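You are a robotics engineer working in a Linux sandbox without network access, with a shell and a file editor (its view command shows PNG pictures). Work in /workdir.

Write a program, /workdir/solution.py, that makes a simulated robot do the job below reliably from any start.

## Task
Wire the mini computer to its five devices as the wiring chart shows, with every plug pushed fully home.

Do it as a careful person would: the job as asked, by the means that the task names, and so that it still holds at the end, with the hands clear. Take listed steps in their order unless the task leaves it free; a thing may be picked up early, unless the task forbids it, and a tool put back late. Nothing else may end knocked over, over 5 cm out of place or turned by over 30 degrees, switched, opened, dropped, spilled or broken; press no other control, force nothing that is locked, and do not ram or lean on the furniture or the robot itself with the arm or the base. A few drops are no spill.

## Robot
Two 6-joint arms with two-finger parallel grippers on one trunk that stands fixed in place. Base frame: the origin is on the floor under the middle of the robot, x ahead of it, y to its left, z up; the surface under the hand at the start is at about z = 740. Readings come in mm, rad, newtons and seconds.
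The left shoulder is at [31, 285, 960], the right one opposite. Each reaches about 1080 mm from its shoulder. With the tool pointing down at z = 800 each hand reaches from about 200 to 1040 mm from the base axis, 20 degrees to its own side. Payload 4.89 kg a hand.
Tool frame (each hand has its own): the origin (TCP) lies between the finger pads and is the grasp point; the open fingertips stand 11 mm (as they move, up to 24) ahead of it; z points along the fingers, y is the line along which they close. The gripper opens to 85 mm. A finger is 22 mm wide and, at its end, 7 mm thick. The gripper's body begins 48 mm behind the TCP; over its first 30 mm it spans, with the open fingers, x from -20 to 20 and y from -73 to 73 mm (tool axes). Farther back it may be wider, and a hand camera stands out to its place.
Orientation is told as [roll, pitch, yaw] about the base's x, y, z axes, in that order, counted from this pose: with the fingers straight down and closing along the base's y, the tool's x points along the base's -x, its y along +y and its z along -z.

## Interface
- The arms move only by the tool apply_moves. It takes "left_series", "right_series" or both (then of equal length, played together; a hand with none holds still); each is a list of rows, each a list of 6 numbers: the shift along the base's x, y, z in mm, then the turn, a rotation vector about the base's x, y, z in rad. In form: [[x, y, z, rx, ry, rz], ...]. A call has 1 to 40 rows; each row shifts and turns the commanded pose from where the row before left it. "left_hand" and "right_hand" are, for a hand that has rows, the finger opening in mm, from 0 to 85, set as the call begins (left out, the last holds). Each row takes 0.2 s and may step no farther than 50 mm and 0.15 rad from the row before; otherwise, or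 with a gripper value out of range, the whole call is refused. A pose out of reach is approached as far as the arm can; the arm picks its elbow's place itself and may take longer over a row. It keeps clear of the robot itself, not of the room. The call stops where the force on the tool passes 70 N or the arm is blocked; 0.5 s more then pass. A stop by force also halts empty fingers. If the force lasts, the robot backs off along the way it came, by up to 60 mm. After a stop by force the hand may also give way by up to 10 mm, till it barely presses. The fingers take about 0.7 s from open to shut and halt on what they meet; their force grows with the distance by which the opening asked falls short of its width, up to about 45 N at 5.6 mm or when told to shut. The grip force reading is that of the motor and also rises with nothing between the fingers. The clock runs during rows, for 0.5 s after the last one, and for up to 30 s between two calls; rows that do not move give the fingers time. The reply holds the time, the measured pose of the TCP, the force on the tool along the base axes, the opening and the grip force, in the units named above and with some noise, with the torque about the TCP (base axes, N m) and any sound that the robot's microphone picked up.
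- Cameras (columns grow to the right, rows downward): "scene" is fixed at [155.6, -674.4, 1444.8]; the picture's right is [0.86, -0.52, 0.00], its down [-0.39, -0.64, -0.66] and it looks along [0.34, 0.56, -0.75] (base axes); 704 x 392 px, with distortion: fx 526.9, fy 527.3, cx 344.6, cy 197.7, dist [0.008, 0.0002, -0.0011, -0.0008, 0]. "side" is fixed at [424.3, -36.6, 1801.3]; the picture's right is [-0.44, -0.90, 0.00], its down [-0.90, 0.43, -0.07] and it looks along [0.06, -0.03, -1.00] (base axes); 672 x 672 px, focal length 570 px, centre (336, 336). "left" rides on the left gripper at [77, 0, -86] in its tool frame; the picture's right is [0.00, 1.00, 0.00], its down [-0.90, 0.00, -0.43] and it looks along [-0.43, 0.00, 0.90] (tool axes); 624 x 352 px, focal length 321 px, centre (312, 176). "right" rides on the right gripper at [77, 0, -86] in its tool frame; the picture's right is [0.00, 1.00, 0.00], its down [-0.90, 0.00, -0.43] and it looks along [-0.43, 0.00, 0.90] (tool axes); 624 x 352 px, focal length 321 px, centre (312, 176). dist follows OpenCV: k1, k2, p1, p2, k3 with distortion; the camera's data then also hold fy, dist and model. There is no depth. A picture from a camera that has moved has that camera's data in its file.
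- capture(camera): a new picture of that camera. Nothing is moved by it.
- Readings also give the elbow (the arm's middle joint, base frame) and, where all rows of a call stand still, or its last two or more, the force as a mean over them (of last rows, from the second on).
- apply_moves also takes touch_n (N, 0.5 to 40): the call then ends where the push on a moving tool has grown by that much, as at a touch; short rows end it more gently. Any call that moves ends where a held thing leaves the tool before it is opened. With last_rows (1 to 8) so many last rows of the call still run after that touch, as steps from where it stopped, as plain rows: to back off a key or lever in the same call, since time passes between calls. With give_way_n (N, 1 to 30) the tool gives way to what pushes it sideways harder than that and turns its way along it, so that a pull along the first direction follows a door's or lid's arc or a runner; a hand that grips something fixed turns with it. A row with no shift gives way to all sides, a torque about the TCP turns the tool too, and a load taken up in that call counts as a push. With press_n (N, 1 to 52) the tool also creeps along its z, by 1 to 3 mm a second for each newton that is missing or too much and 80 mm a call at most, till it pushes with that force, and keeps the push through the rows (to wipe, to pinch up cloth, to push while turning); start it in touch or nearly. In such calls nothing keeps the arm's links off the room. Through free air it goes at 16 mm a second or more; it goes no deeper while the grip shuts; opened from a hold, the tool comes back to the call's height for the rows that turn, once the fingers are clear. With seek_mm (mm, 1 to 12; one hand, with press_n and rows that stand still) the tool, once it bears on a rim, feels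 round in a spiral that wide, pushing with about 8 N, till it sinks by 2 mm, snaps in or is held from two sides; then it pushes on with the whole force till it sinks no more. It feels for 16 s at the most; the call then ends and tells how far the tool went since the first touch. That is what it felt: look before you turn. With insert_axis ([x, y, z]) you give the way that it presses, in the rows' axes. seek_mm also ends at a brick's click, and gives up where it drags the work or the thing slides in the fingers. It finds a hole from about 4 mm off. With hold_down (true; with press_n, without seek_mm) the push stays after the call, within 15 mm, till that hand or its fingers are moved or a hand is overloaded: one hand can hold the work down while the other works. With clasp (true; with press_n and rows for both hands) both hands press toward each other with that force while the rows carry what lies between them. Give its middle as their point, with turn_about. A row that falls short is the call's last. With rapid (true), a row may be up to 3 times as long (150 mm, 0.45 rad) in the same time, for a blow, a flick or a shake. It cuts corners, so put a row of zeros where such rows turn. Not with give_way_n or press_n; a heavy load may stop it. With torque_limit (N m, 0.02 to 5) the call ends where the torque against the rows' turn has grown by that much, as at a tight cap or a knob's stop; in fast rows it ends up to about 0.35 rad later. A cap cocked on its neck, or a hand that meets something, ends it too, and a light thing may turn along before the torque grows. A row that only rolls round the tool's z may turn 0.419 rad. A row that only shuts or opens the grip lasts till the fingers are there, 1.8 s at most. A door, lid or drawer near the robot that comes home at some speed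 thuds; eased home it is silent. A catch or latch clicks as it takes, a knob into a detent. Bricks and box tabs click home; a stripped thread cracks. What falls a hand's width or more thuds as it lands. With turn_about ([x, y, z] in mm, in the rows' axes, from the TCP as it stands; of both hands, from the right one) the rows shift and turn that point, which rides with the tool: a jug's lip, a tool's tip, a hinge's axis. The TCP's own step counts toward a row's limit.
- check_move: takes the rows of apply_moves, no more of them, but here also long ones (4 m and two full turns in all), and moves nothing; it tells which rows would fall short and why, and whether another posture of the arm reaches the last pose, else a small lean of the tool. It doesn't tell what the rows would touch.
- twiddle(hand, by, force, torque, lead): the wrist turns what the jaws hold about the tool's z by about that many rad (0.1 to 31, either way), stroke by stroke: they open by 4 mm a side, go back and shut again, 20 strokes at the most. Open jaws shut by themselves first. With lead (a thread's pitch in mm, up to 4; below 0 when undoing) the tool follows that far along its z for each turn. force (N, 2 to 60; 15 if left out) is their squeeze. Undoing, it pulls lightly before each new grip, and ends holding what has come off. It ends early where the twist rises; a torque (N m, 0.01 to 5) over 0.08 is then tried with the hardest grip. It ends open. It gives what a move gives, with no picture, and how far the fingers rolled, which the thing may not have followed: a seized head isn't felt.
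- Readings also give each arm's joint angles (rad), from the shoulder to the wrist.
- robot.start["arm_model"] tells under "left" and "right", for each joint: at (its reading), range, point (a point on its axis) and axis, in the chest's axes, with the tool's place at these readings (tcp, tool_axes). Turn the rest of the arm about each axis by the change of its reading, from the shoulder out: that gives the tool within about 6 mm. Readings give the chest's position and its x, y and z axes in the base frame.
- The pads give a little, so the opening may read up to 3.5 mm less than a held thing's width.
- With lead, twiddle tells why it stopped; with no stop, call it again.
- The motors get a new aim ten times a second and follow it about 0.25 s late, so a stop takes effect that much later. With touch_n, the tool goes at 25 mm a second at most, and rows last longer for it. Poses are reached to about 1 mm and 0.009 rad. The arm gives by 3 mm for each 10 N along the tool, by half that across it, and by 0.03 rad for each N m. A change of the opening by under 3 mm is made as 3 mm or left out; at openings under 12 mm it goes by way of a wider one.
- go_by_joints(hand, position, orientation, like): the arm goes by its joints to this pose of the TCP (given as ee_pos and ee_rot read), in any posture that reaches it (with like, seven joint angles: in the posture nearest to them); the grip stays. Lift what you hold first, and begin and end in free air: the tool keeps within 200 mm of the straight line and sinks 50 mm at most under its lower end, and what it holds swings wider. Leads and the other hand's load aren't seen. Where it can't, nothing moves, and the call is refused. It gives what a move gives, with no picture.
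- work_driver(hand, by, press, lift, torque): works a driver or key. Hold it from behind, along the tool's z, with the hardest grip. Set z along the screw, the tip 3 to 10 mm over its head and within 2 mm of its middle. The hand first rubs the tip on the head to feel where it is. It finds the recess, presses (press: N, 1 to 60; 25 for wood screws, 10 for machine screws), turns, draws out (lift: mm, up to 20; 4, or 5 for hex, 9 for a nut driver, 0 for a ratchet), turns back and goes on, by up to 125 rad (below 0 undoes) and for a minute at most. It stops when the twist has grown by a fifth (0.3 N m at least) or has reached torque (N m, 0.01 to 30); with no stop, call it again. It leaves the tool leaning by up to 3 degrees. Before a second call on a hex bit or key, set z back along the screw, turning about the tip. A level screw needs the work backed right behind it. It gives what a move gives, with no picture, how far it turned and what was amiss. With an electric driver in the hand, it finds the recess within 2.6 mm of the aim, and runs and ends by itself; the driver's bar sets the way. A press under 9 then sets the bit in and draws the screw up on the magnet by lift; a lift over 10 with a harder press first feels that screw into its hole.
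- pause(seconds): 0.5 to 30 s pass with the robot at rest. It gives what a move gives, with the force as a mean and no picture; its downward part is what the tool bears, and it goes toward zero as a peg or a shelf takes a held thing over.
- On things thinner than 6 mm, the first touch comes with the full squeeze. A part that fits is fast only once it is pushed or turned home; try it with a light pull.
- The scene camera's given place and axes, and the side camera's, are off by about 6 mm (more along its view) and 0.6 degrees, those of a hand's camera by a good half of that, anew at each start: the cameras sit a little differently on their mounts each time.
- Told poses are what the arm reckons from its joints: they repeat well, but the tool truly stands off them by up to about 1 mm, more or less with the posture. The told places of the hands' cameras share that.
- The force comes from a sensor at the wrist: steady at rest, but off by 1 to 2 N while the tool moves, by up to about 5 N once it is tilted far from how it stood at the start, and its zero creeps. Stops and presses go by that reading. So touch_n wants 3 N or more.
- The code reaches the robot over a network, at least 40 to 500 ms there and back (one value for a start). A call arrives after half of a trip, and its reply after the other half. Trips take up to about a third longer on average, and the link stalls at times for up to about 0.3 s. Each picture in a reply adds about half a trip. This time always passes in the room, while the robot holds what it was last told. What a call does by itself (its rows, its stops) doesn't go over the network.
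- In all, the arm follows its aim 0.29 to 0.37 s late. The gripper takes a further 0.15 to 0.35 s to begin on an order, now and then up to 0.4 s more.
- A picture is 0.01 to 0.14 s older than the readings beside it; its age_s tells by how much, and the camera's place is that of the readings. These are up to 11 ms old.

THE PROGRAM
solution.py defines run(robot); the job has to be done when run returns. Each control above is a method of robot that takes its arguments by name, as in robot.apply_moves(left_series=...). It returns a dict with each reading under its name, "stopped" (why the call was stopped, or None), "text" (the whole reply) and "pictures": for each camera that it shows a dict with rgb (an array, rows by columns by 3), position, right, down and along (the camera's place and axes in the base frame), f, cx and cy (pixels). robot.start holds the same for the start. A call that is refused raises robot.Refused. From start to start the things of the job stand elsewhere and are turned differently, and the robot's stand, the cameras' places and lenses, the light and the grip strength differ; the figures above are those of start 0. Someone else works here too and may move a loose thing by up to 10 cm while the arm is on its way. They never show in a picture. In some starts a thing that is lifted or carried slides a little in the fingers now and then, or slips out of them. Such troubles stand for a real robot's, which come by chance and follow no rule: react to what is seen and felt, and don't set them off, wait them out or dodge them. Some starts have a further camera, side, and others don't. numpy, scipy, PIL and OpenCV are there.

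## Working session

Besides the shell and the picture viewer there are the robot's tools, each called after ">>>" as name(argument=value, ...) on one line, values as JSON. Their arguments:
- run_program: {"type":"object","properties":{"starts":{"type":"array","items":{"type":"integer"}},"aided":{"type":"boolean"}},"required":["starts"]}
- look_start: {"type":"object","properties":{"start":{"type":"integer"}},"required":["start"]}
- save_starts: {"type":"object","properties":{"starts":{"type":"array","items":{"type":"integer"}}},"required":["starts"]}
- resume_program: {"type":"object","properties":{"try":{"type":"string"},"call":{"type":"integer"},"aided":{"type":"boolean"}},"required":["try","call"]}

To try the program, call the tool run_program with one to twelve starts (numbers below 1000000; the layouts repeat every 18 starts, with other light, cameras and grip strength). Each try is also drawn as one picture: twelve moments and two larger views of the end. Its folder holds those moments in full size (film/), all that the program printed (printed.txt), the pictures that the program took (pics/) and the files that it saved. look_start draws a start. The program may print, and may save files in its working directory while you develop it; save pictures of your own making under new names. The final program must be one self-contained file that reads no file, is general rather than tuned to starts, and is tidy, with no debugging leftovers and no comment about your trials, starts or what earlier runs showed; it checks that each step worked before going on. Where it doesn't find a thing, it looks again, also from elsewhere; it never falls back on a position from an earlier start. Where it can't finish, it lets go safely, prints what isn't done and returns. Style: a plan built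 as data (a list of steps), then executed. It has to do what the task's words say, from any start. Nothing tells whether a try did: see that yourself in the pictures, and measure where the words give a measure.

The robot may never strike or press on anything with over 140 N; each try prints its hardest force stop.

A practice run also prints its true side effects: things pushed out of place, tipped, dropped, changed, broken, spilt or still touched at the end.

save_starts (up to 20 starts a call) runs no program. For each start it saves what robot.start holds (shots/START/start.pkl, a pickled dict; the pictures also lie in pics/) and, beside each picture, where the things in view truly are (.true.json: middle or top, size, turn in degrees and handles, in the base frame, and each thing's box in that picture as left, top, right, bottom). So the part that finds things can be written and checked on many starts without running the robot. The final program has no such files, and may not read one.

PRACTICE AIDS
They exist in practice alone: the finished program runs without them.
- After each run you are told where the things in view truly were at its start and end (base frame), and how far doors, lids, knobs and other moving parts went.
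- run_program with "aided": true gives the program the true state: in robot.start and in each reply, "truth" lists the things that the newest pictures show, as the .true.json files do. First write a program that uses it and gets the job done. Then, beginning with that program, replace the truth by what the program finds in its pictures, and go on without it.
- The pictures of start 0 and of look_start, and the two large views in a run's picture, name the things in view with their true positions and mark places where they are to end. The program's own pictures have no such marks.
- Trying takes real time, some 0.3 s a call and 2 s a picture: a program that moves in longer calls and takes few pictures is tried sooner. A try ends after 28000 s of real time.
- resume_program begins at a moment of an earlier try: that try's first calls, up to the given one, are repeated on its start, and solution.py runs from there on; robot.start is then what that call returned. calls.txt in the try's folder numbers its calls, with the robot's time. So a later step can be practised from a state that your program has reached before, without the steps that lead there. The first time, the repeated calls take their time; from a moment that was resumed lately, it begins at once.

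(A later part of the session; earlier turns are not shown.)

View /workdir/tmp/side0.png

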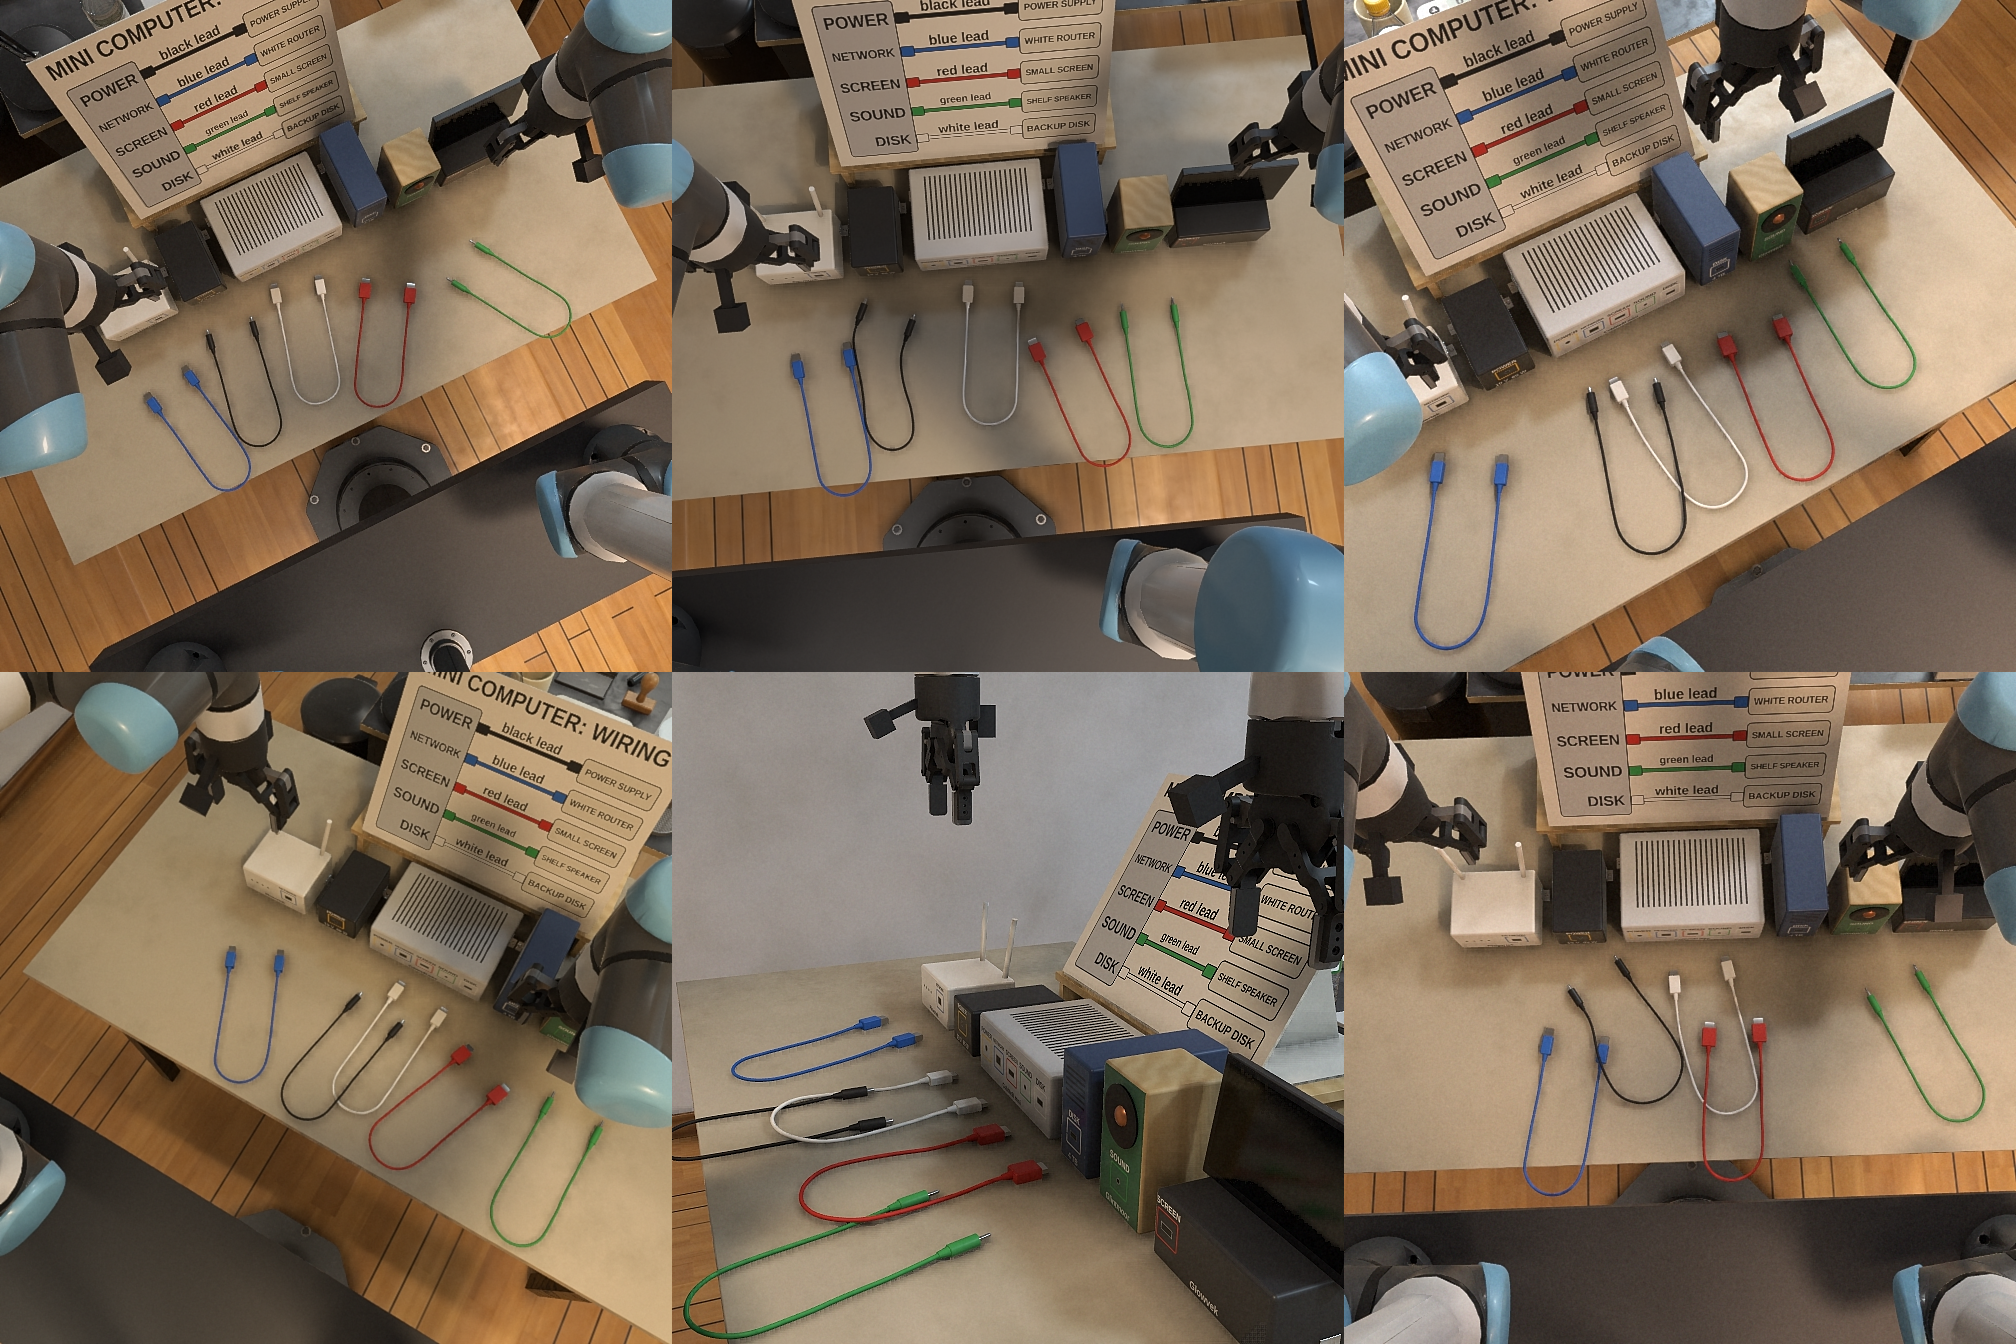

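View /workdir/tmp/side1.png

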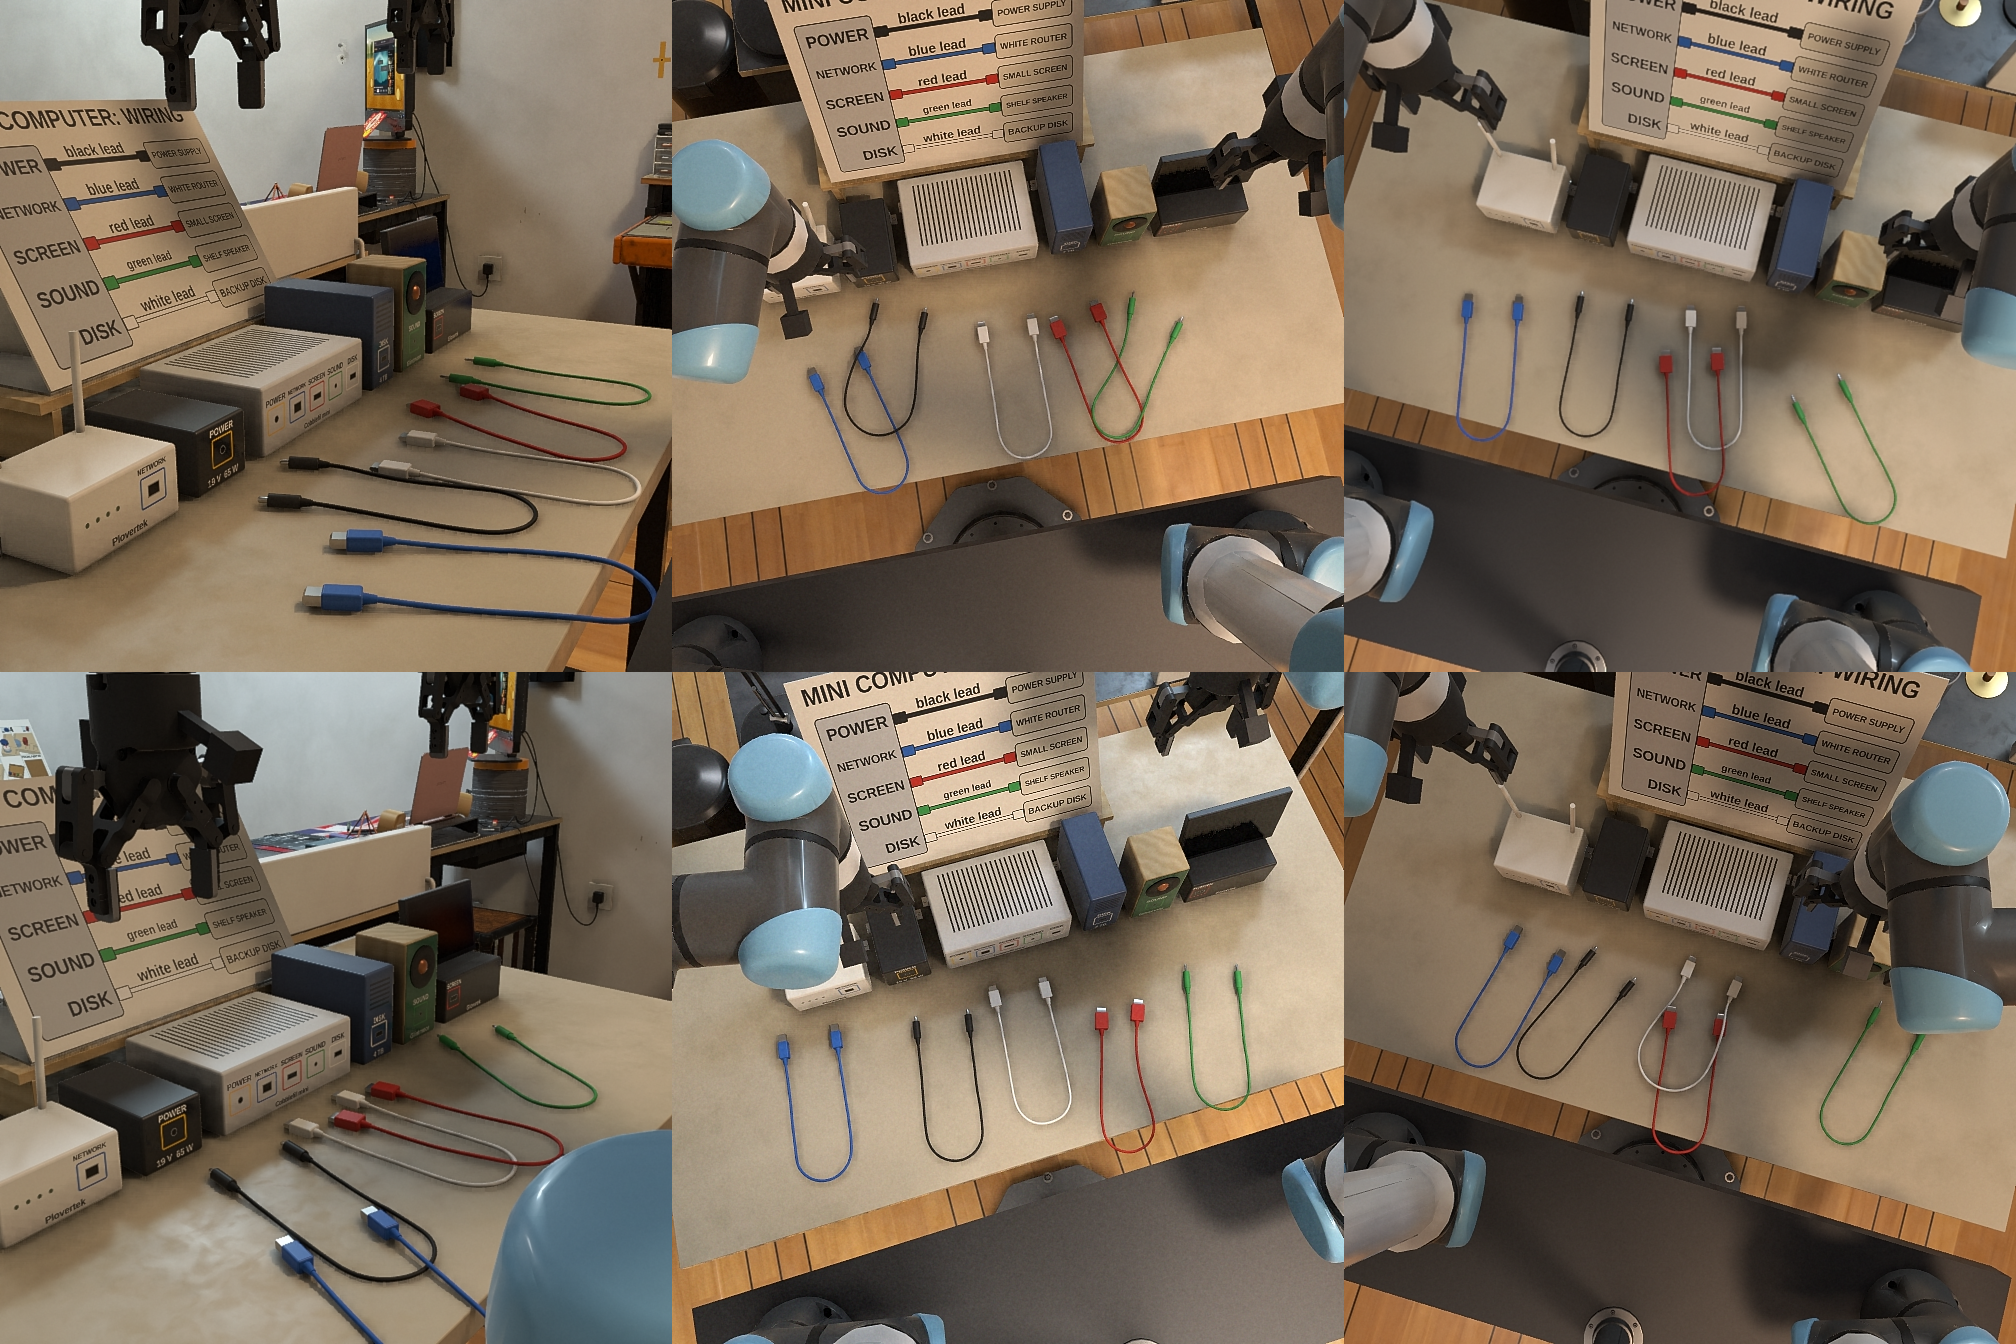

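View /workdir/tmp/side2.png

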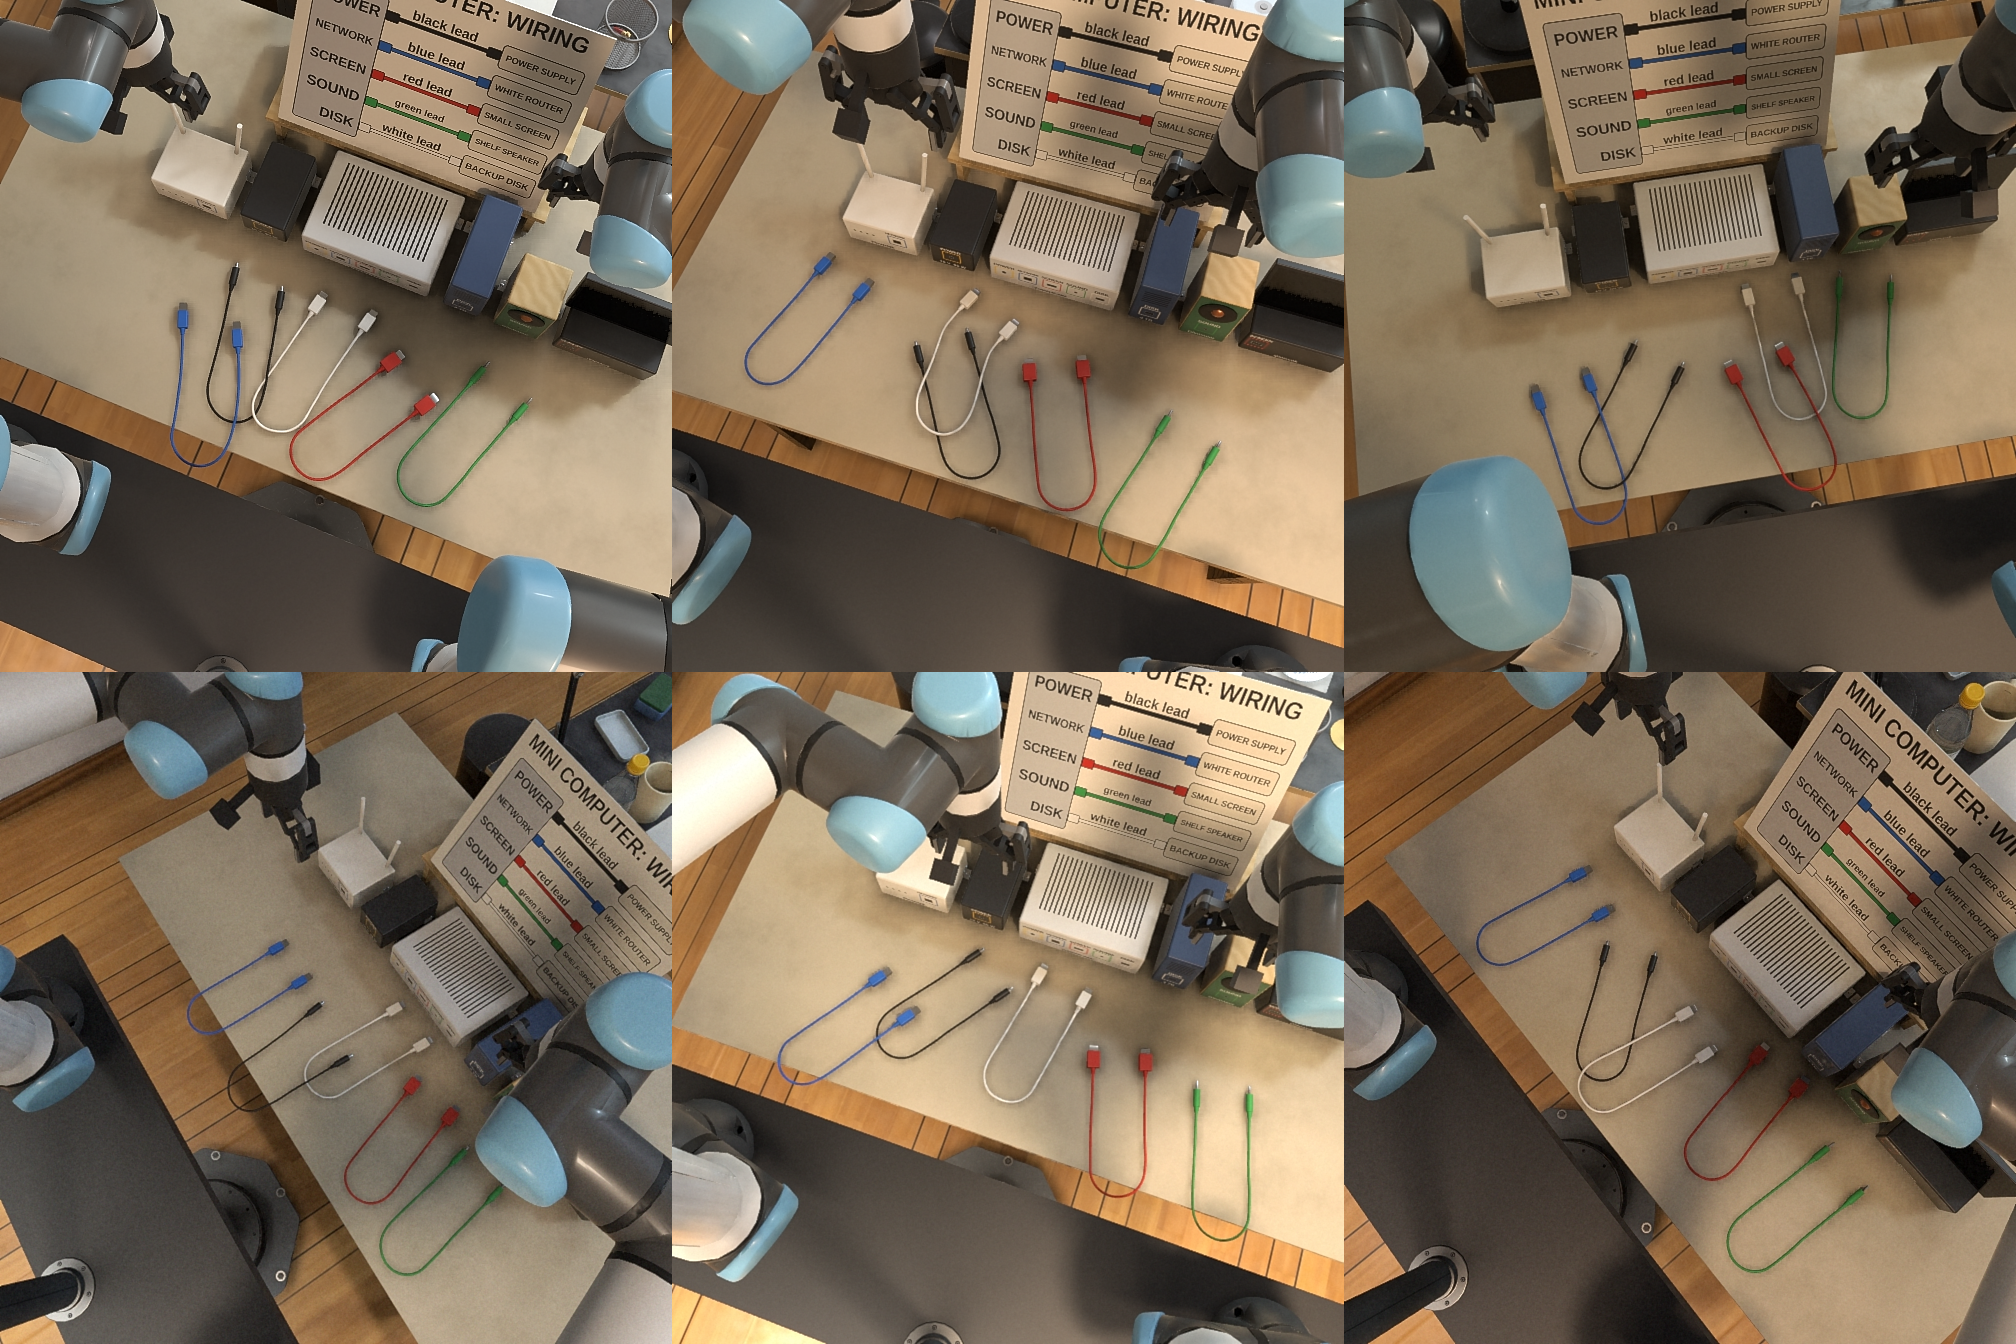

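```bash
cd /workdir; python3 -c "
import json,glob
for s in range(18):
    seen={}
    for f in glob.glob(f'shots/{s}/pics/*.true.json'):
        for t in json.load(open(f))['things']:
            seen[(t['name'],tuple(t['centre']))]=t
    print('==',s)
    for k in sorted(seen):
        t=seen[k]
        if 'lead' in t['name']: continue
        print('  ',t['name'],t['centre'],t.get('size'),t.get('yaw'),t.get('tilt'),t.get('foot_top_z'), [x for x in t if x not in ('name','centre','size','yaw','tilt','foot_top_z','box')])
"
```

```text
== 0
   black power plug [566.0, 60.0, 746.0] [12.0, 12.0, 48.0] -99.0 90 [740.0, 752.0] []
   black power plug [580.0, 143.0, 746.0] [12.0, 12.0, 48.0] -99.0 90 [740.0, 752.0] []
   blue network plug [520.0, 285.0, 746.0] [15.0, 13.0, 51.0] -80.0 90 [740.0, 753.0] []
   blue network plug [535.0, 202.0, 746.0] [15.0, 13.0, 51.0] -80.0 90 [740.0, 753.0] []
   green sound plug [474.0, -317.0, 745.0] [11.0, 11.0, 52.0] -58.0 90 [740.0, 751.0] []
   green sound plug [519.0, -388.0, 745.0] [11.0, 11.0, 52.0] -58.0 90 [740.0, 751.0] []
   red screen plug [496.0, -227.0, 746.0] [21.0, 12.0, 47.0] -122.0 90 [740.0, 752.0] []
   red screen plug [540.0, -155.0, 746.0] [21.0, 12.0, 47.0] -122.0 90 [740.0, 752.0] []
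   white disk plug [583.0, -84.0, 745.0] [17.0, 11.0, 47.0] -104.0 90 [740.0, 751.0] []
   white disk plug [604.0, -3.0, 745.0] [17.0, 11.0, 47.0] -104.0 90 [740.0, 751.0] []
   wiring chart [914.0, -60.0, 943.0] [420.0, 193.0, 265.0] -90.0 0 [810.0, 1075.0] []
== 1
   black power plug [511.0, 20.0, 746.0] [12.0, 12.0, 48.0] -114.0 90 [740.0, 752.0] []
   black power plug [545.0, 96.0, 746.0] [12.0, 12.0, 48.0] -114.0 90 [740.0, 752.0] []
   blue network plug [460.0, 204.0, 746.0] [15.0, 13.0, 51.0] -82.0 90 [740.0, 753.0] []
   blue network plug [471.0, 120.0, 746.0] [15.0, 13.0, 51.0] -82.0 90 [740.0, 753.0] []
   green sound plug [494.0, -331.0, 745.0] [11.0, 11.0, 52.0] -88.0 90 [740.0, 751.0] []
   green sound plug [497.0, -415.0, 745.0] [11.0, 11.0, 52.0] -88.0 90 [740.0, 751.0] []
   red screen plug [452.0, -184.0, 746.0] [21.0, 12.0, 47.0] -72.0 90 [740.0, 752.0] []
   red screen plug [478.0, -264.0, 746.0] [21.0, 12.0, 47.0] -72.0 90 [740.0, 752.0] []
   white disk plug [548.0, -163.0, 745.0] [17.0, 11.0, 47.0] -97.0 90 [740.0, 751.0] []
   white disk plug [558.0, -80.0, 745.0] [17.0, 11.0, 47.0] -97.0 90 [740.0, 751.0] []
   wiring chart [864.0, -110.0, 943.0] [420.0, 193.0, 265.0] -90.0 0 [810.0, 1075.0] []
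== 2
   black power plug [438.0, 91.0, 746.0] [12.0, 12.0, 48.0] -104.0 90 [739.0, 752.0] []
   black power plug [470.0, 177.0, 746.0] [12.0, 12.0, 48.0] -105.0 90 [740.0, 752.0] []
   blue network plug [439.0, 325.0, 746.0] [15.0, 13.0, 51.0] -121.0 90 [740.0, 753.0] []
   blue network plug [482.0, 397.0, 746.0] [15.0, 13.0, 51.0] -121.0 90 [740.0, 753.0] []
   green sound plug [502.0, -258.0, 745.0] [11.0, 11.0, 52.0] -92.0 90 [740.0, 751.0] []
   green sound plug [505.0, -174.0, 745.0] [11.0, 11.0, 52.0] -92.0 90 [740.0, 751.0] []
   red screen plug [440.0, -108.0, 746.0] [21.0, 12.0, 47.0] -99.0 90 [740.0, 752.0] []
   red screen plug [453.0, -25.0, 746.0] [21.0, 12.0, 47.0] -99.0 90 [740.0, 752.0] []
   white disk plug [466.0, 138.0, 745.0] [17.0, 11.0, 47.0] -92.0 90 [740.0, 751.0] []
   white disk plug [479.0, 49.0, 745.0] [17.0, 11.0, 47.0] -88.0 90 [740.0, 751.0] []
   wiring chart [814.0, 90.0, 943.0] [420.0, 193.0, 265.0] -90.0 0 [810.0, 1075.0] []
== 3
   black power plug [540.0, -18.0, 746.0] [12.0, 12.0, 48.0] -101.0 90 [739.0, 753.0] []
   black power plug [549.0, 67.0, 746.0] [12.0, 12.0, 48.0] -101.0 90 [740.0, 752.0] []
   blue network plug [514.0, 288.0, 746.0] [15.0, 13.0, 51.0] -65.0 90 [740.0, 753.0] []
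   blue network plug [550.0, 212.0, 746.0] [15.0, 13.0, 51.0] -65.0 90 [740.0, 753.0] []
   green sound plug [542.0, -368.0, 745.0] [11.0, 11.0, 52.0] -94.0 90 [740.0, 751.0] []
   green sound plug [548.0, -284.0, 745.0] [11.0, 11.0, 52.0] -94.0 90 [740.0, 751.0] []
   red screen plug [522.0, -208.0, 746.0] [21.0, 12.0, 47.0] -112.0 90 [740.0, 752.0] []
   red screen plug [554.0, -130.0, 746.0] [21.0, 12.0, 47.0] -112.0 90 [740.0, 752.0] []
   white disk plug [593.0, -70.0, 745.0] [17.0, 11.0, 47.0] -95.0 90 [740.0, 751.0] []
   white disk plug [600.0, 14.0, 745.0] [17.0, 11.0, 47.0] -95.0 90 [740.0, 751.0] []
   wiring chart [914.0, -10.0, 943.0] [420.0, 193.0, 265.0] -90.0 0 [810.0, 1075.0] []
== 4
   black power plug [391.0, 12.0, 746.0] [12.0, 12.0, 48.0] -90.0 90 [740.0, 752.0] []
   black power plug [392.0, -72.0, 746.0] [12.0, 12.0, 48.0] -90.0 90 [740.0, 752.0] []
   blue network plug [462.0, 228.0, 746.0] [15.0, 13.0, 51.0] -72.0 90 [740.0, 753.0] []
   blue network plug [488.0, 148.0, 746.0] [15.0, 13.0, 51.0] -72.0 90 [740.0, 753.0] []
   green sound plug [393.0, -230.0, 745.0] [11.0, 11.0, 52.0] -76.0 90 [740.0, 751.0] []
   green sound plug [413.0, -311.0, 745.0] [11.0, 11.0, 52.0] -76.0 90 [740.0, 751.0] []
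   red screen plug [498.0, -138.0, 746.0] [21.0, 12.0, 47.0] -86.0 90 [740.0, 752.0] []
   red screen plug [503.0, -221.0, 746.0] [21.0, 12.0, 47.0] -86.0 90 [740.0, 752.0] []
   white disk plug [494.0, 18.0, 745.0] [17.0, 11.0, 47.0] -86.0 90 [740.0, 751.0] []
   white disk plug [500.0, -66.0, 745.0] [17.0, 11.0, 47.0] -86.0 90 [740.0, 751.0] []
   wiring chart [813.0, -56.0, 943.0] [420.0, 193.0, 265.0] -90.0 0 [810.0, 1075.0] []
== 5
   black power plug [469.0, 171.0, 746.0] [12.0, 12.0, 48.0] -58.0 90 [740.0, 752.0] []
   black power plug [513.0, 99.0, 746.0] [12.0, 12.0, 48.0] -58.0 90 [740.0, 752.0] []
   blue network plug [383.0, 131.0, 746.0] [15.0, 13.0, 51.0] -101.0 90 [740.0, 753.0] []
   blue network plug [398.0, 213.0, 746.0] [15.0, 13.0, 51.0] -101.0 90 [740.0, 753.0] []
   green sound plug [445.0, -280.0, 745.0] [11.0, 11.0, 52.0] -66.0 90 [740.0, 751.0] []
   green sound plug [480.0, -357.0, 745.0] [11.0, 11.0, 52.0] -66.0 90 [740.0, 751.0] []
   red screen plug [400.0, -29.0, 746.0] [21.0, 12.0, 47.0] -95.0 90 [740.0, 752.0] []
   red screen plug [404.0, -104.0, 746.0] [21.0, 12.0, 47.0] -89.0 90 [740.0, 752.0] []
   white disk plug [483.0, 20.0, 745.0] [17.0, 11.0, 47.0] -87.0 90 [740.0, 751.0] []
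   white disk plug [503.0, -62.0, 745.0] [17.0, 11.0, 47.0] -78.0 90 [740.0, 751.0] []
   wiring chart [814.0, -10.0, 943.0] [420.0, 193.0, 265.0] -90.0 0 [810.0, 1075.0] []
== 6
   black power plug [481.0, 175.0, 746.0] [12.0, 12.0, 48.0] -71.0 90 [740.0, 752.0] []
   black power plug [509.0, 95.0, 746.0] [12.0, 12.0, 48.0] -71.0 90 [740.0, 752.0] []
   blue network plug [366.0, 290.0, 746.0] [15.0, 13.0, 51.0] -67.0 90 [740.0, 753.0] []
   blue network plug [390.0, 209.0, 746.0] [15.0, 13.0, 51.0] -65.0 90 [740.0, 753.0] []
   green sound plug [477.0, -304.0, 745.0] [11.0, 11.0, 52.0] -90.0 90 [740.0, 751.0] []
   green sound plug [477.0, -220.0, 745.0] [11.0, 11.0, 52.0] -90.0 90 [740.0, 751.0] []
   red screen plug [443.0, -179.0, 746.0] [21.0, 12.0, 47.0] -109.0 90 [740.0, 752.0] []
   red screen plug [470.0, -99.0, 746.0] [21.0, 12.0, 47.0] -109.0 90 [740.0, 752.0] []
   white disk plug [427.0, 69.0, 745.0] [17.0, 11.0, 47.0] -84.0 90 [740.0, 751.0] []
   white disk plug [436.0, -14.0, 745.0] [17.0, 11.0, 47.0] -84.0 90 [740.0, 751.0] []
   wiring chart [814.0, -10.0, 943.0] [420.0, 193.0, 265.0] -90.0 0 [810.0, 1075.0] []
== 7
   black power plug [529.0, 44.0, 746.0] [12.0, 12.0, 48.0] -111.0 90 [740.0, 752.0] []
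   black power plug [559.0, 123.0, 746.0] [12.0, 12.0, 48.0] -111.0 90 [740.0, 752.0] []
   blue network plug [458.0, 233.0, 746.0] [15.0, 13.0, 51.0] -74.0 90 [740.0, 753.0] []
   blue network plug [481.0, 152.0, 746.0] [15.0, 13.0, 51.0] -74.0 90 [740.0, 753.0] []
   green sound plug [439.0, -373.0, 745.0] [11.0, 11.0, 52.0] -128.0 90 [740.0, 751.0] []
   green sound plug [494.0, -307.0, 745.0] [11.0, 11.0, 52.0] -111.0 90 [740.0, 751.0] []
   red screen plug [474.0, -177.0, 746.0] [21.0, 12.0, 47.0] -79.0 90 [740.0, 752.0] []
   red screen plug [490.0, -249.0, 746.0] [21.0, 12.0, 47.0] -80.0 89 [740.0, 753.0] []
   white disk plug [486.0, -135.0, 745.0] [17.0, 11.0, 47.0] -91.0 90 [740.0, 751.0] []
   white disk plug [487.0, -51.0, 745.0] [17.0, 11.0, 47.0] -91.0 90 [740.0, 751.0] []
   wiring chart [864.0, -60.0, 943.0] [420.0, 193.0, 265.0] -90.0 0 [810.0, 1075.0] []
== 8
   black power plug [447.0, 151.0, 746.0] [12.0, 12.0, 48.0] -85.0 90 [740.0, 752.0] []
   black power plug [454.0, 68.0, 746.0] [12.0, 12.0, 48.0] -85.0 90 [740.0, 752.0] []
   blue network plug [395.0, 329.0, 746.0] [15.0, 13.0, 51.0] -79.0 90 [740.0, 753.0] []
   blue network plug [412.0, 247.0, 746.0] [15.0, 13.0, 51.0] -79.0 90 [740.0, 753.0] []
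   green sound plug [368.0, -239.0, 745.0] [11.0, 11.0, 52.0] -51.0 90 [740.0, 751.0] []
   green sound plug [421.0, -304.0, 745.0] [11.0, 11.0, 52.0] -51.0 90 [740.0, 751.0] []
   red screen plug [386.0, -13.0, 746.0] [21.0, 12.0, 47.0] -73.0 90 [740.0, 752.0] []
   red screen plug [411.0, -93.0, 746.0] [21.0, 12.0, 47.0] -73.0 90 [740.0, 752.0] []
   white disk plug [469.0, -33.0, 745.0] [17.0, 11.0, 47.0] -77.0 90 [740.0, 751.0] []
   white disk plug [488.0, -115.0, 745.0] [17.0, 11.0, 47.0] -77.0 90 [740.0, 751.0] []
   wiring chart [814.0, -10.0, 943.0] [420.0, 193.0, 265.0] -90.0 0 [810.0, 1075.0] []
== 9
   black power plug [524.0, 78.0, 746.0] [12.0, 12.0, 48.0] -101.0 90 [740.0, 752.0] []
   black power plug [540.0, 160.0, 746.0] [12.0, 12.0, 48.0] -101.0 90 [740.0, 752.0] []
   blue network plug [383.0, 129.0, 747.0] [15.0, 13.0, 51.0] -110.0 88 [740.0, 754.0] []
   blue network plug [409.0, 208.0, 746.0] [15.0, 13.0, 51.0] -109.0 90 [740.0, 753.0] []
   green sound plug [524.0, -334.0, 745.0] [11.0, 11.0, 52.0] -118.0 90 [740.0, 751.0] []
   green sound plug [563.0, -260.0, 745.0] [11.0, 11.0, 52.0] -118.0 90 [740.0, 751.0] []
   red screen plug [522.0, -7.0, 746.0] [21.0, 12.0, 47.0] -81.0 90 [740.0, 752.0] []
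   red screen plug [537.0, -90.0, 746.0] [21.0, 12.0, 47.0] -80.0 90 [740.0, 752.0] []
   white disk plug [549.0, 35.0, 745.0] [17.0, 11.0, 47.0] -87.0 90 [740.0, 751.0] []
   white disk plug [554.0, -49.0, 745.0] [17.0, 11.0, 47.0] -87.0 90 [740.0, 751.0] []
== 10
   black power plug [455.0, 87.0, 746.0] [12.0, 12.0, 48.0] -99.0 90 [740.0, 752.0] []
   black power plug [468.0, 170.0, 746.0] [12.0, 12.0, 48.0] -99.0 90 [740.0, 752.0] []
   blue network plug [491.0, 297.0, 746.0] [15.0, 13.0, 51.0] -95.0 90 [740.0, 753.0] []
   blue network plug [498.0, 380.0, 746.0] [15.0, 13.0, 51.0] -95.0 90 [740.0, 753.0] []
   green sound plug [402.0, -355.0, 745.0] [11.0, 11.0, 52.0] -107.0 90 [740.0, 751.0] []
   green sound plug [426.0, -274.0, 745.0] [11.0, 11.0, 52.0] -107.0 90 [740.0, 751.0] []
   red screen plug [393.0, -177.0, 746.0] [21.0, 12.0, 47.0] -113.0 90 [740.0, 752.0] []
   red screen plug [397.0, -117.0, 746.0] [21.0, 12.0, 47.0] -108.0 90 [740.0, 752.0] []
   white disk plug [473.0, -47.0, 745.0] [17.0, 11.0, 47.0] -94.0 90 [740.0, 751.0] []
   white disk plug [482.0, 36.0, 745.0] [17.0, 11.0, 47.0] -94.0 90 [740.0, 751.0] []
   wiring chart [814.0, -10.0, 943.0] [420.0, 193.0, 265.0] -90.0 0 [810.0, 1075.0] []
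== 11
   black power plug [429.0, 138.0, 746.0] [12.0, 12.0, 48.0] -112.0 90 [740.0, 752.0] []
   black power plug [461.0, 215.0, 746.0] [12.0, 12.0, 48.0] -112.0 90 [740.0, 752.0] []
   blue network plug [437.0, 264.0, 746.0] [15.0, 13.0, 51.0] -103.0 90 [740.0, 753.0] []
   blue network plug [455.0, 346.0, 746.0] [15.0, 13.0, 51.0] -103.0 90 [740.0, 753.0] []
   green sound plug [482.0, -350.0, 745.0] [11.0, 11.0, 52.0] -104.0 90 [740.0, 751.0] []
   green sound plug [502.0, -269.0, 745.0] [11.0, 11.0, 52.0] -104.0 90 [740.0, 751.0] []
   red screen plug [399.0, 55.0, 746.0] [21.0, 12.0, 47.0] -83.0 90 [740.0, 752.0] []
   red screen plug [409.0, -28.0, 746.0] [21.0, 12.0, 47.0] -83.0 90 [740.0, 752.0] []
   white disk plug [478.0, -34.0, 745.0] [17.0, 11.0, 47.0] -97.0 90 [740.0, 751.0] []
   white disk plug [489.0, 50.0, 745.0] [17.0, 11.0, 47.0] -97.0 90 [740.0, 751.0] []
   wiring chart [814.0, 40.0, 943.0] [420.0, 193.0, 265.0] -90.0 0 [810.0, 1075.0] []
== 12
   black power plug [464.0, 146.0, 746.0] [12.0, 12.0, 48.0] -77.0 90 [740.0, 752.0] []
   black power plug [473.0, 227.0, 746.0] [12.0, 12.0, 48.0] -80.0 90 [740.0, 752.0] []
   blue network plug [381.0, 274.0, 746.0] [15.0, 13.0, 51.0] -68.0 90 [740.0, 753.0] []
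   blue network plug [385.0, 184.0, 746.0] [15.0, 13.0, 51.0] -64.0 90 [740.0, 753.0] []
   green sound plug [442.0, -260.0, 745.0] [11.0, 11.0, 52.0] -110.0 90 [740.0, 751.0] []
   green sound plug [471.0, -181.0, 745.0] [11.0, 11.0, 52.0] -110.0 90 [740.0, 751.0] []
   red screen plug [394.0, -122.0, 746.0] [21.0, 12.0, 47.0] -121.0 90 [740.0, 752.0] []
   red screen plug [437.0, -50.0, 746.0] [21.0, 12.0, 47.0] -121.0 90 [740.0, 752.0] []
   white disk plug [479.0, 90.0, 745.0] [17.0, 11.0, 47.0] -102.0 90 [740.0, 751.0] []
   white disk plug [481.0, 7.0, 745.0] [17.0, 11.0, 47.0] -103.0 90 [740.0, 751.0] []
   wiring chart [814.0, 40.0, 943.0] [420.0, 193.0, 265.0] -90.0 0 [810.0, 1075.0] []
== 13
   black power plug [389.0, 160.0, 746.0] [12.0, 12.0, 48.0] -57.0 90 [740.0, 752.0] []
   black power plug [435.0, 89.0, 746.0] [12.0, 12.0, 48.0] -57.0 90 [740.0, 752.0] []
   blue network plug [464.0, 287.0, 746.0] [15.0, 13.0, 51.0] -108.0 90 [740.0, 753.0] []
   blue network plug [490.0, 367.0, 746.0] [15.0, 13.0, 51.0] -108.0 90 [740.0, 753.0] []
   green sound plug [371.0, -315.0, 745.0] [11.0, 11.0, 52.0] -107.0 90 [740.0, 751.0] []
   green sound plug [397.0, -235.0, 745.0] [11.0, 11.0, 52.0] -107.0 90 [740.0, 751.0] []
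   red screen plug [412.0, -17.0, 746.0] [21.0, 12.0, 47.0] -69.0 90 [740.0, 752.0] []
   red screen plug [443.0, -95.0, 746.0] [21.0, 12.0, 47.0] -69.0 90 [740.0, 752.0] []
   white disk plug [470.0, 37.0, 745.0] [17.0, 11.0, 47.0] -113.0 90 [740.0, 751.0] []
   white disk plug [503.0, 115.0, 745.0] [17.0, 11.0, 47.0] -113.0 90 [740.0, 751.0] []
   wiring chart [814.0, -10.0, 943.0] [420.0, 193.0, 265.0] -90.0 0 [810.0, 1075.0] []
== 14
   black power plug [398.0, 122.0, 746.0] [12.0, 12.0, 48.0] -125.0 90 [739.0, 753.0] []
   black power plug [446.0, 190.0, 746.0] [12.0, 12.0, 48.0] -125.0 90 [740.0, 752.0] []
   blue network plug [393.0, 345.0, 746.0] [15.0, 13.0, 51.0] -79.0 90 [740.0, 753.0] []
   blue network plug [409.0, 261.0, 747.0] [15.0, 13.0, 51.0] -78.0 88 [740.0, 754.0] []
   green sound plug [483.0, -245.0, 745.0] [11.0, 11.0, 52.0] -104.0 90 [740.0, 751.0] []
   green sound plug [504.0, -163.0, 745.0] [11.0, 11.0, 52.0] -104.0 90 [740.0, 751.0] []
   red screen plug [385.0, 33.0, 746.0] [21.0, 12.0, 47.0] -73.0 90 [740.0, 752.0] []
   red screen plug [401.0, -54.0, 746.0] [21.0, 12.0, 47.0] -70.0 90 [740.0, 752.0] []
   white disk plug [506.0, -12.0, 745.0] [17.0, 11.0, 47.0] -86.0 90 [740.0, 751.0] []
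   white disk plug [512.0, -96.0, 745.0] [17.0, 11.0, 47.0] -86.0 90 [740.0, 751.0] []
   wiring chart [814.0, 40.0, 943.0] [420.0, 193.0, 265.0] -90.0 0 [810.0, 1075.0] []
== 15
   black power plug [469.0, 78.0, 746.0] [12.0, 12.0, 48.0] -92.0 88 [740.0, 753.0] []
   black power plug [482.0, 189.0, 746.0] [12.0, 12.0, 48.0] -83.0 90 [739.0, 753.0] []
   blue network plug [488.0, 250.0, 746.0] [15.0, 13.0, 51.0] -90.0 90 [740.0, 753.0] []
   blue network plug [488.0, 334.0, 746.0] [15.0, 13.0, 51.0] -90.0 90 [740.0, 753.0] []
   green sound plug [549.0, -172.0, 745.0] [11.0, 11.0, 52.0] -81.0 90 [740.0, 751.0] []
   green sound plug [562.0, -255.0, 745.0] [11.0, 11.0, 52.0] -81.0 90 [740.0, 751.0] []
   red screen plug [549.0, -29.0, 746.0] [21.0, 12.0, 47.0] -73.0 90 [740.0, 752.0] []
   red screen plug [573.0, -110.0, 746.0] [21.0, 12.0, 47.0] -73.0 90 [740.0, 752.0] []
   white disk plug [605.0, 107.0, 745.0] [17.0, 11.0, 47.0] -93.0 90 [740.0, 751.0] []
   white disk plug [607.0, 23.0, 745.0] [17.0, 11.0, 47.0] -93.0 90 [740.0, 751.0] []
   wiring chart [914.0, 90.0, 943.0] [420.0, 193.0, 265.0] -90.0 0 [810.0, 1075.0] []
== 16
   black power plug [445.0, 87.0, 746.0] [12.0, 12.0, 48.0] -126.0 90 [740.0, 752.0] []
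   black power plug [495.0, 155.0, 746.0] [12.0, 12.0, 48.0] -126.0 90 [740.0, 752.0] []
   blue network plug [358.0, 222.0, 747.0] [15.0, 13.0, 51.0] -124.0 88 [740.0, 754.0] []
   blue network plug [406.0, 292.0, 746.0] [15.0, 13.0, 51.0] -124.0 90 [740.0, 753.0] []
   green sound plug [389.0, -263.0, 745.0] [11.0, 11.0, 52.0] -77.0 90 [740.0, 751.0] []
   green sound plug [408.0, -344.0, 745.0] [11.0, 11.0, 52.0] -77.0 90 [740.0, 751.0] []
   red screen plug [392.0, -89.0, 746.0] [21.0, 12.0, 47.0] -74.0 90 [740.0, 752.0] []
   red screen plug [414.0, -170.0, 746.0] [21.0, 12.0, 47.0] -74.0 90 [740.0, 752.0] []
   white disk plug [481.0, -44.0, 745.0] [17.0, 11.0, 47.0] -101.0 90 [740.0, 751.0] []
   white disk plug [497.0, 39.0, 745.0] [17.0, 11.0, 47.0] -101.0 90 [740.0, 751.0] []
   wiring chart [814.0, -10.0, 943.0] [420.0, 193.0, 265.0] -90.0 0 [810.0, 1075.0] []
== 17
   black power plug [411.0, 247.0, 746.0] [12.0, 12.0, 48.0] -54.0 90 [740.0, 752.0] []
   black power plug [461.0, 181.0, 746.0] [12.0, 12.0, 48.0] -55.0 90 [740.0, 752.0] []
   blue network plug [450.0, 306.0, 746.0] [15.0, 13.0, 51.0] -100.0 90 [740.0, 753.0] []
   blue network plug [465.0, 389.0, 746.0] [15.0, 13.0, 51.0] -100.0 90 [740.0, 753.0] []
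   green sound plug [469.0, -318.0, 745.0] [11.0, 11.0, 52.0] -93.0 90 [740.0, 751.0] []
   green sound plug [473.0, -234.0, 745.0] [11.0, 11.0, 52.0] -93.0 90 [740.0, 751.0] []
   red screen plug [497.0, -52.0, 746.0] [21.0, 12.0, 47.0] -80.0 90 [740.0, 752.0] []
   red screen plug [511.0, -134.0, 746.0] [21.0, 12.0, 47.0] -80.0 90 [740.0, 752.0] []
   white disk plug [429.0, 5.0, 745.0] [17.0, 11.0, 47.0] -97.0 90 [740.0, 751.0] []
   white disk plug [447.0, 80.0, 745.0] [17.0, 11.0, 47.0] -101.0 90 [740.0, 751.0] []
   wiring chart [814.0, 40.0, 943.0] [420.0, 193.0, 265.0] -90.0 0 [810.0, 1075.0] []
```

```bash
cd /workdir; mkdir -p dev; cat > dev/base.py <<'EOF'
import numpy as np, cv2, pickle, time
from scipy.spatial.transform import Rotation as Rot
R0 = np.diag([-1., 1., -1.])
def rot_of(rpy): return Rot.from_euler('xyz', rpy).as_matrix() @ R0
def tool(tilt, yaw=0., roll=0.): return rot_of([roll, -tilt, yaw])
class Rig:
    def __init__(s, robot):
        s.r = robot; s.last = robot.start; s.log = []
    def pose(s, h):
        return np.array(s.last[h+'_ee_pos']), rot_of(s.last[h+'_ee_rot'])
    def rows(s, h, p, R, step=45., turn=0.14, n=1):
        p0, Ra = s.pose(h)
        d = np.array(p) - p0; w = Rot.from_matrix(R @ Ra.T).as_rotvec()
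        n = max(n, int(np.ceil(max(np.linalg.norm(d)/step, np.linalg.norm(w)/turn))))
        return [list(np.r_[d, w]/n)]*n
    def call(s, name, **kw):
        t = time.time()
        s.last = getattr(s.r, name)(**kw)
        L = s.last
        print(name, {k: v for k, v in kw.items() if 'series' not in k}, 't', L.get('time'), 'real %.1f' % (time.time()-t), 'stopped', L.get('stopped'), 'pics', list(L.get('pictures', {})))
        return L
    def go(s, h, p, R, opening=None, step=45., **kw):
        a = {h+'_series': s.rows(h, p, R, step)}
        if opening is not None: a[h+'_hand'] = opening
        L = s.call('apply_moves', **a, **kw)
        print('   ', h, np.round(p, 1), '->', L[h+'_ee_pos'], L[h+'_ee_rot'], 'F', L[h+'_force'], 'M', L[h+'_moment'], 'open', L[h+'_opening'], L[h+'_finger_force'])
        return L
    def snap(s, cam, tag=''):
        L = s.r.capture(camera=cam)
        s.log.append((tag, cam, {k: v for k, v in L.items()}))
        pickle.dump(s.log, open('log.pkl', 'wb'))
        return L['pictures'][cam]
EOF
cat dev/base.py > solution.py; cat >> solution.py <<'EOF'
def run(robot):
    g = Rig(robot)
    D = np.radians
    L = g.go('left', [500, 300, 1000], tool(D(30)))
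    print(L['text']); print(list(L))
    g.go('right', [500, -450, 1000], tool(D(30)))
    for y in (230, 100, -60):
        g.go('left', [560, y, 860], tool(D(35))); g.snap('left')
        g.go('left', [640, y, 810], tool(D(35))); g.snap('left')
    g.go('left', [500, 300, 1000], tool(D(30)))
    for y in (-430, -300, -60):
        g.go('right', [560, y, 860], tool(D(35))); g.snap('right')
        g.go('right', [640, y, 810], tool(D(35))); g.snap('right')
    g.snap('side'); g.snap('scene')
    L=g.r.capture(camera='right'); print(L['text']); print(list(L))
EOF
```

```text
(no output)
```

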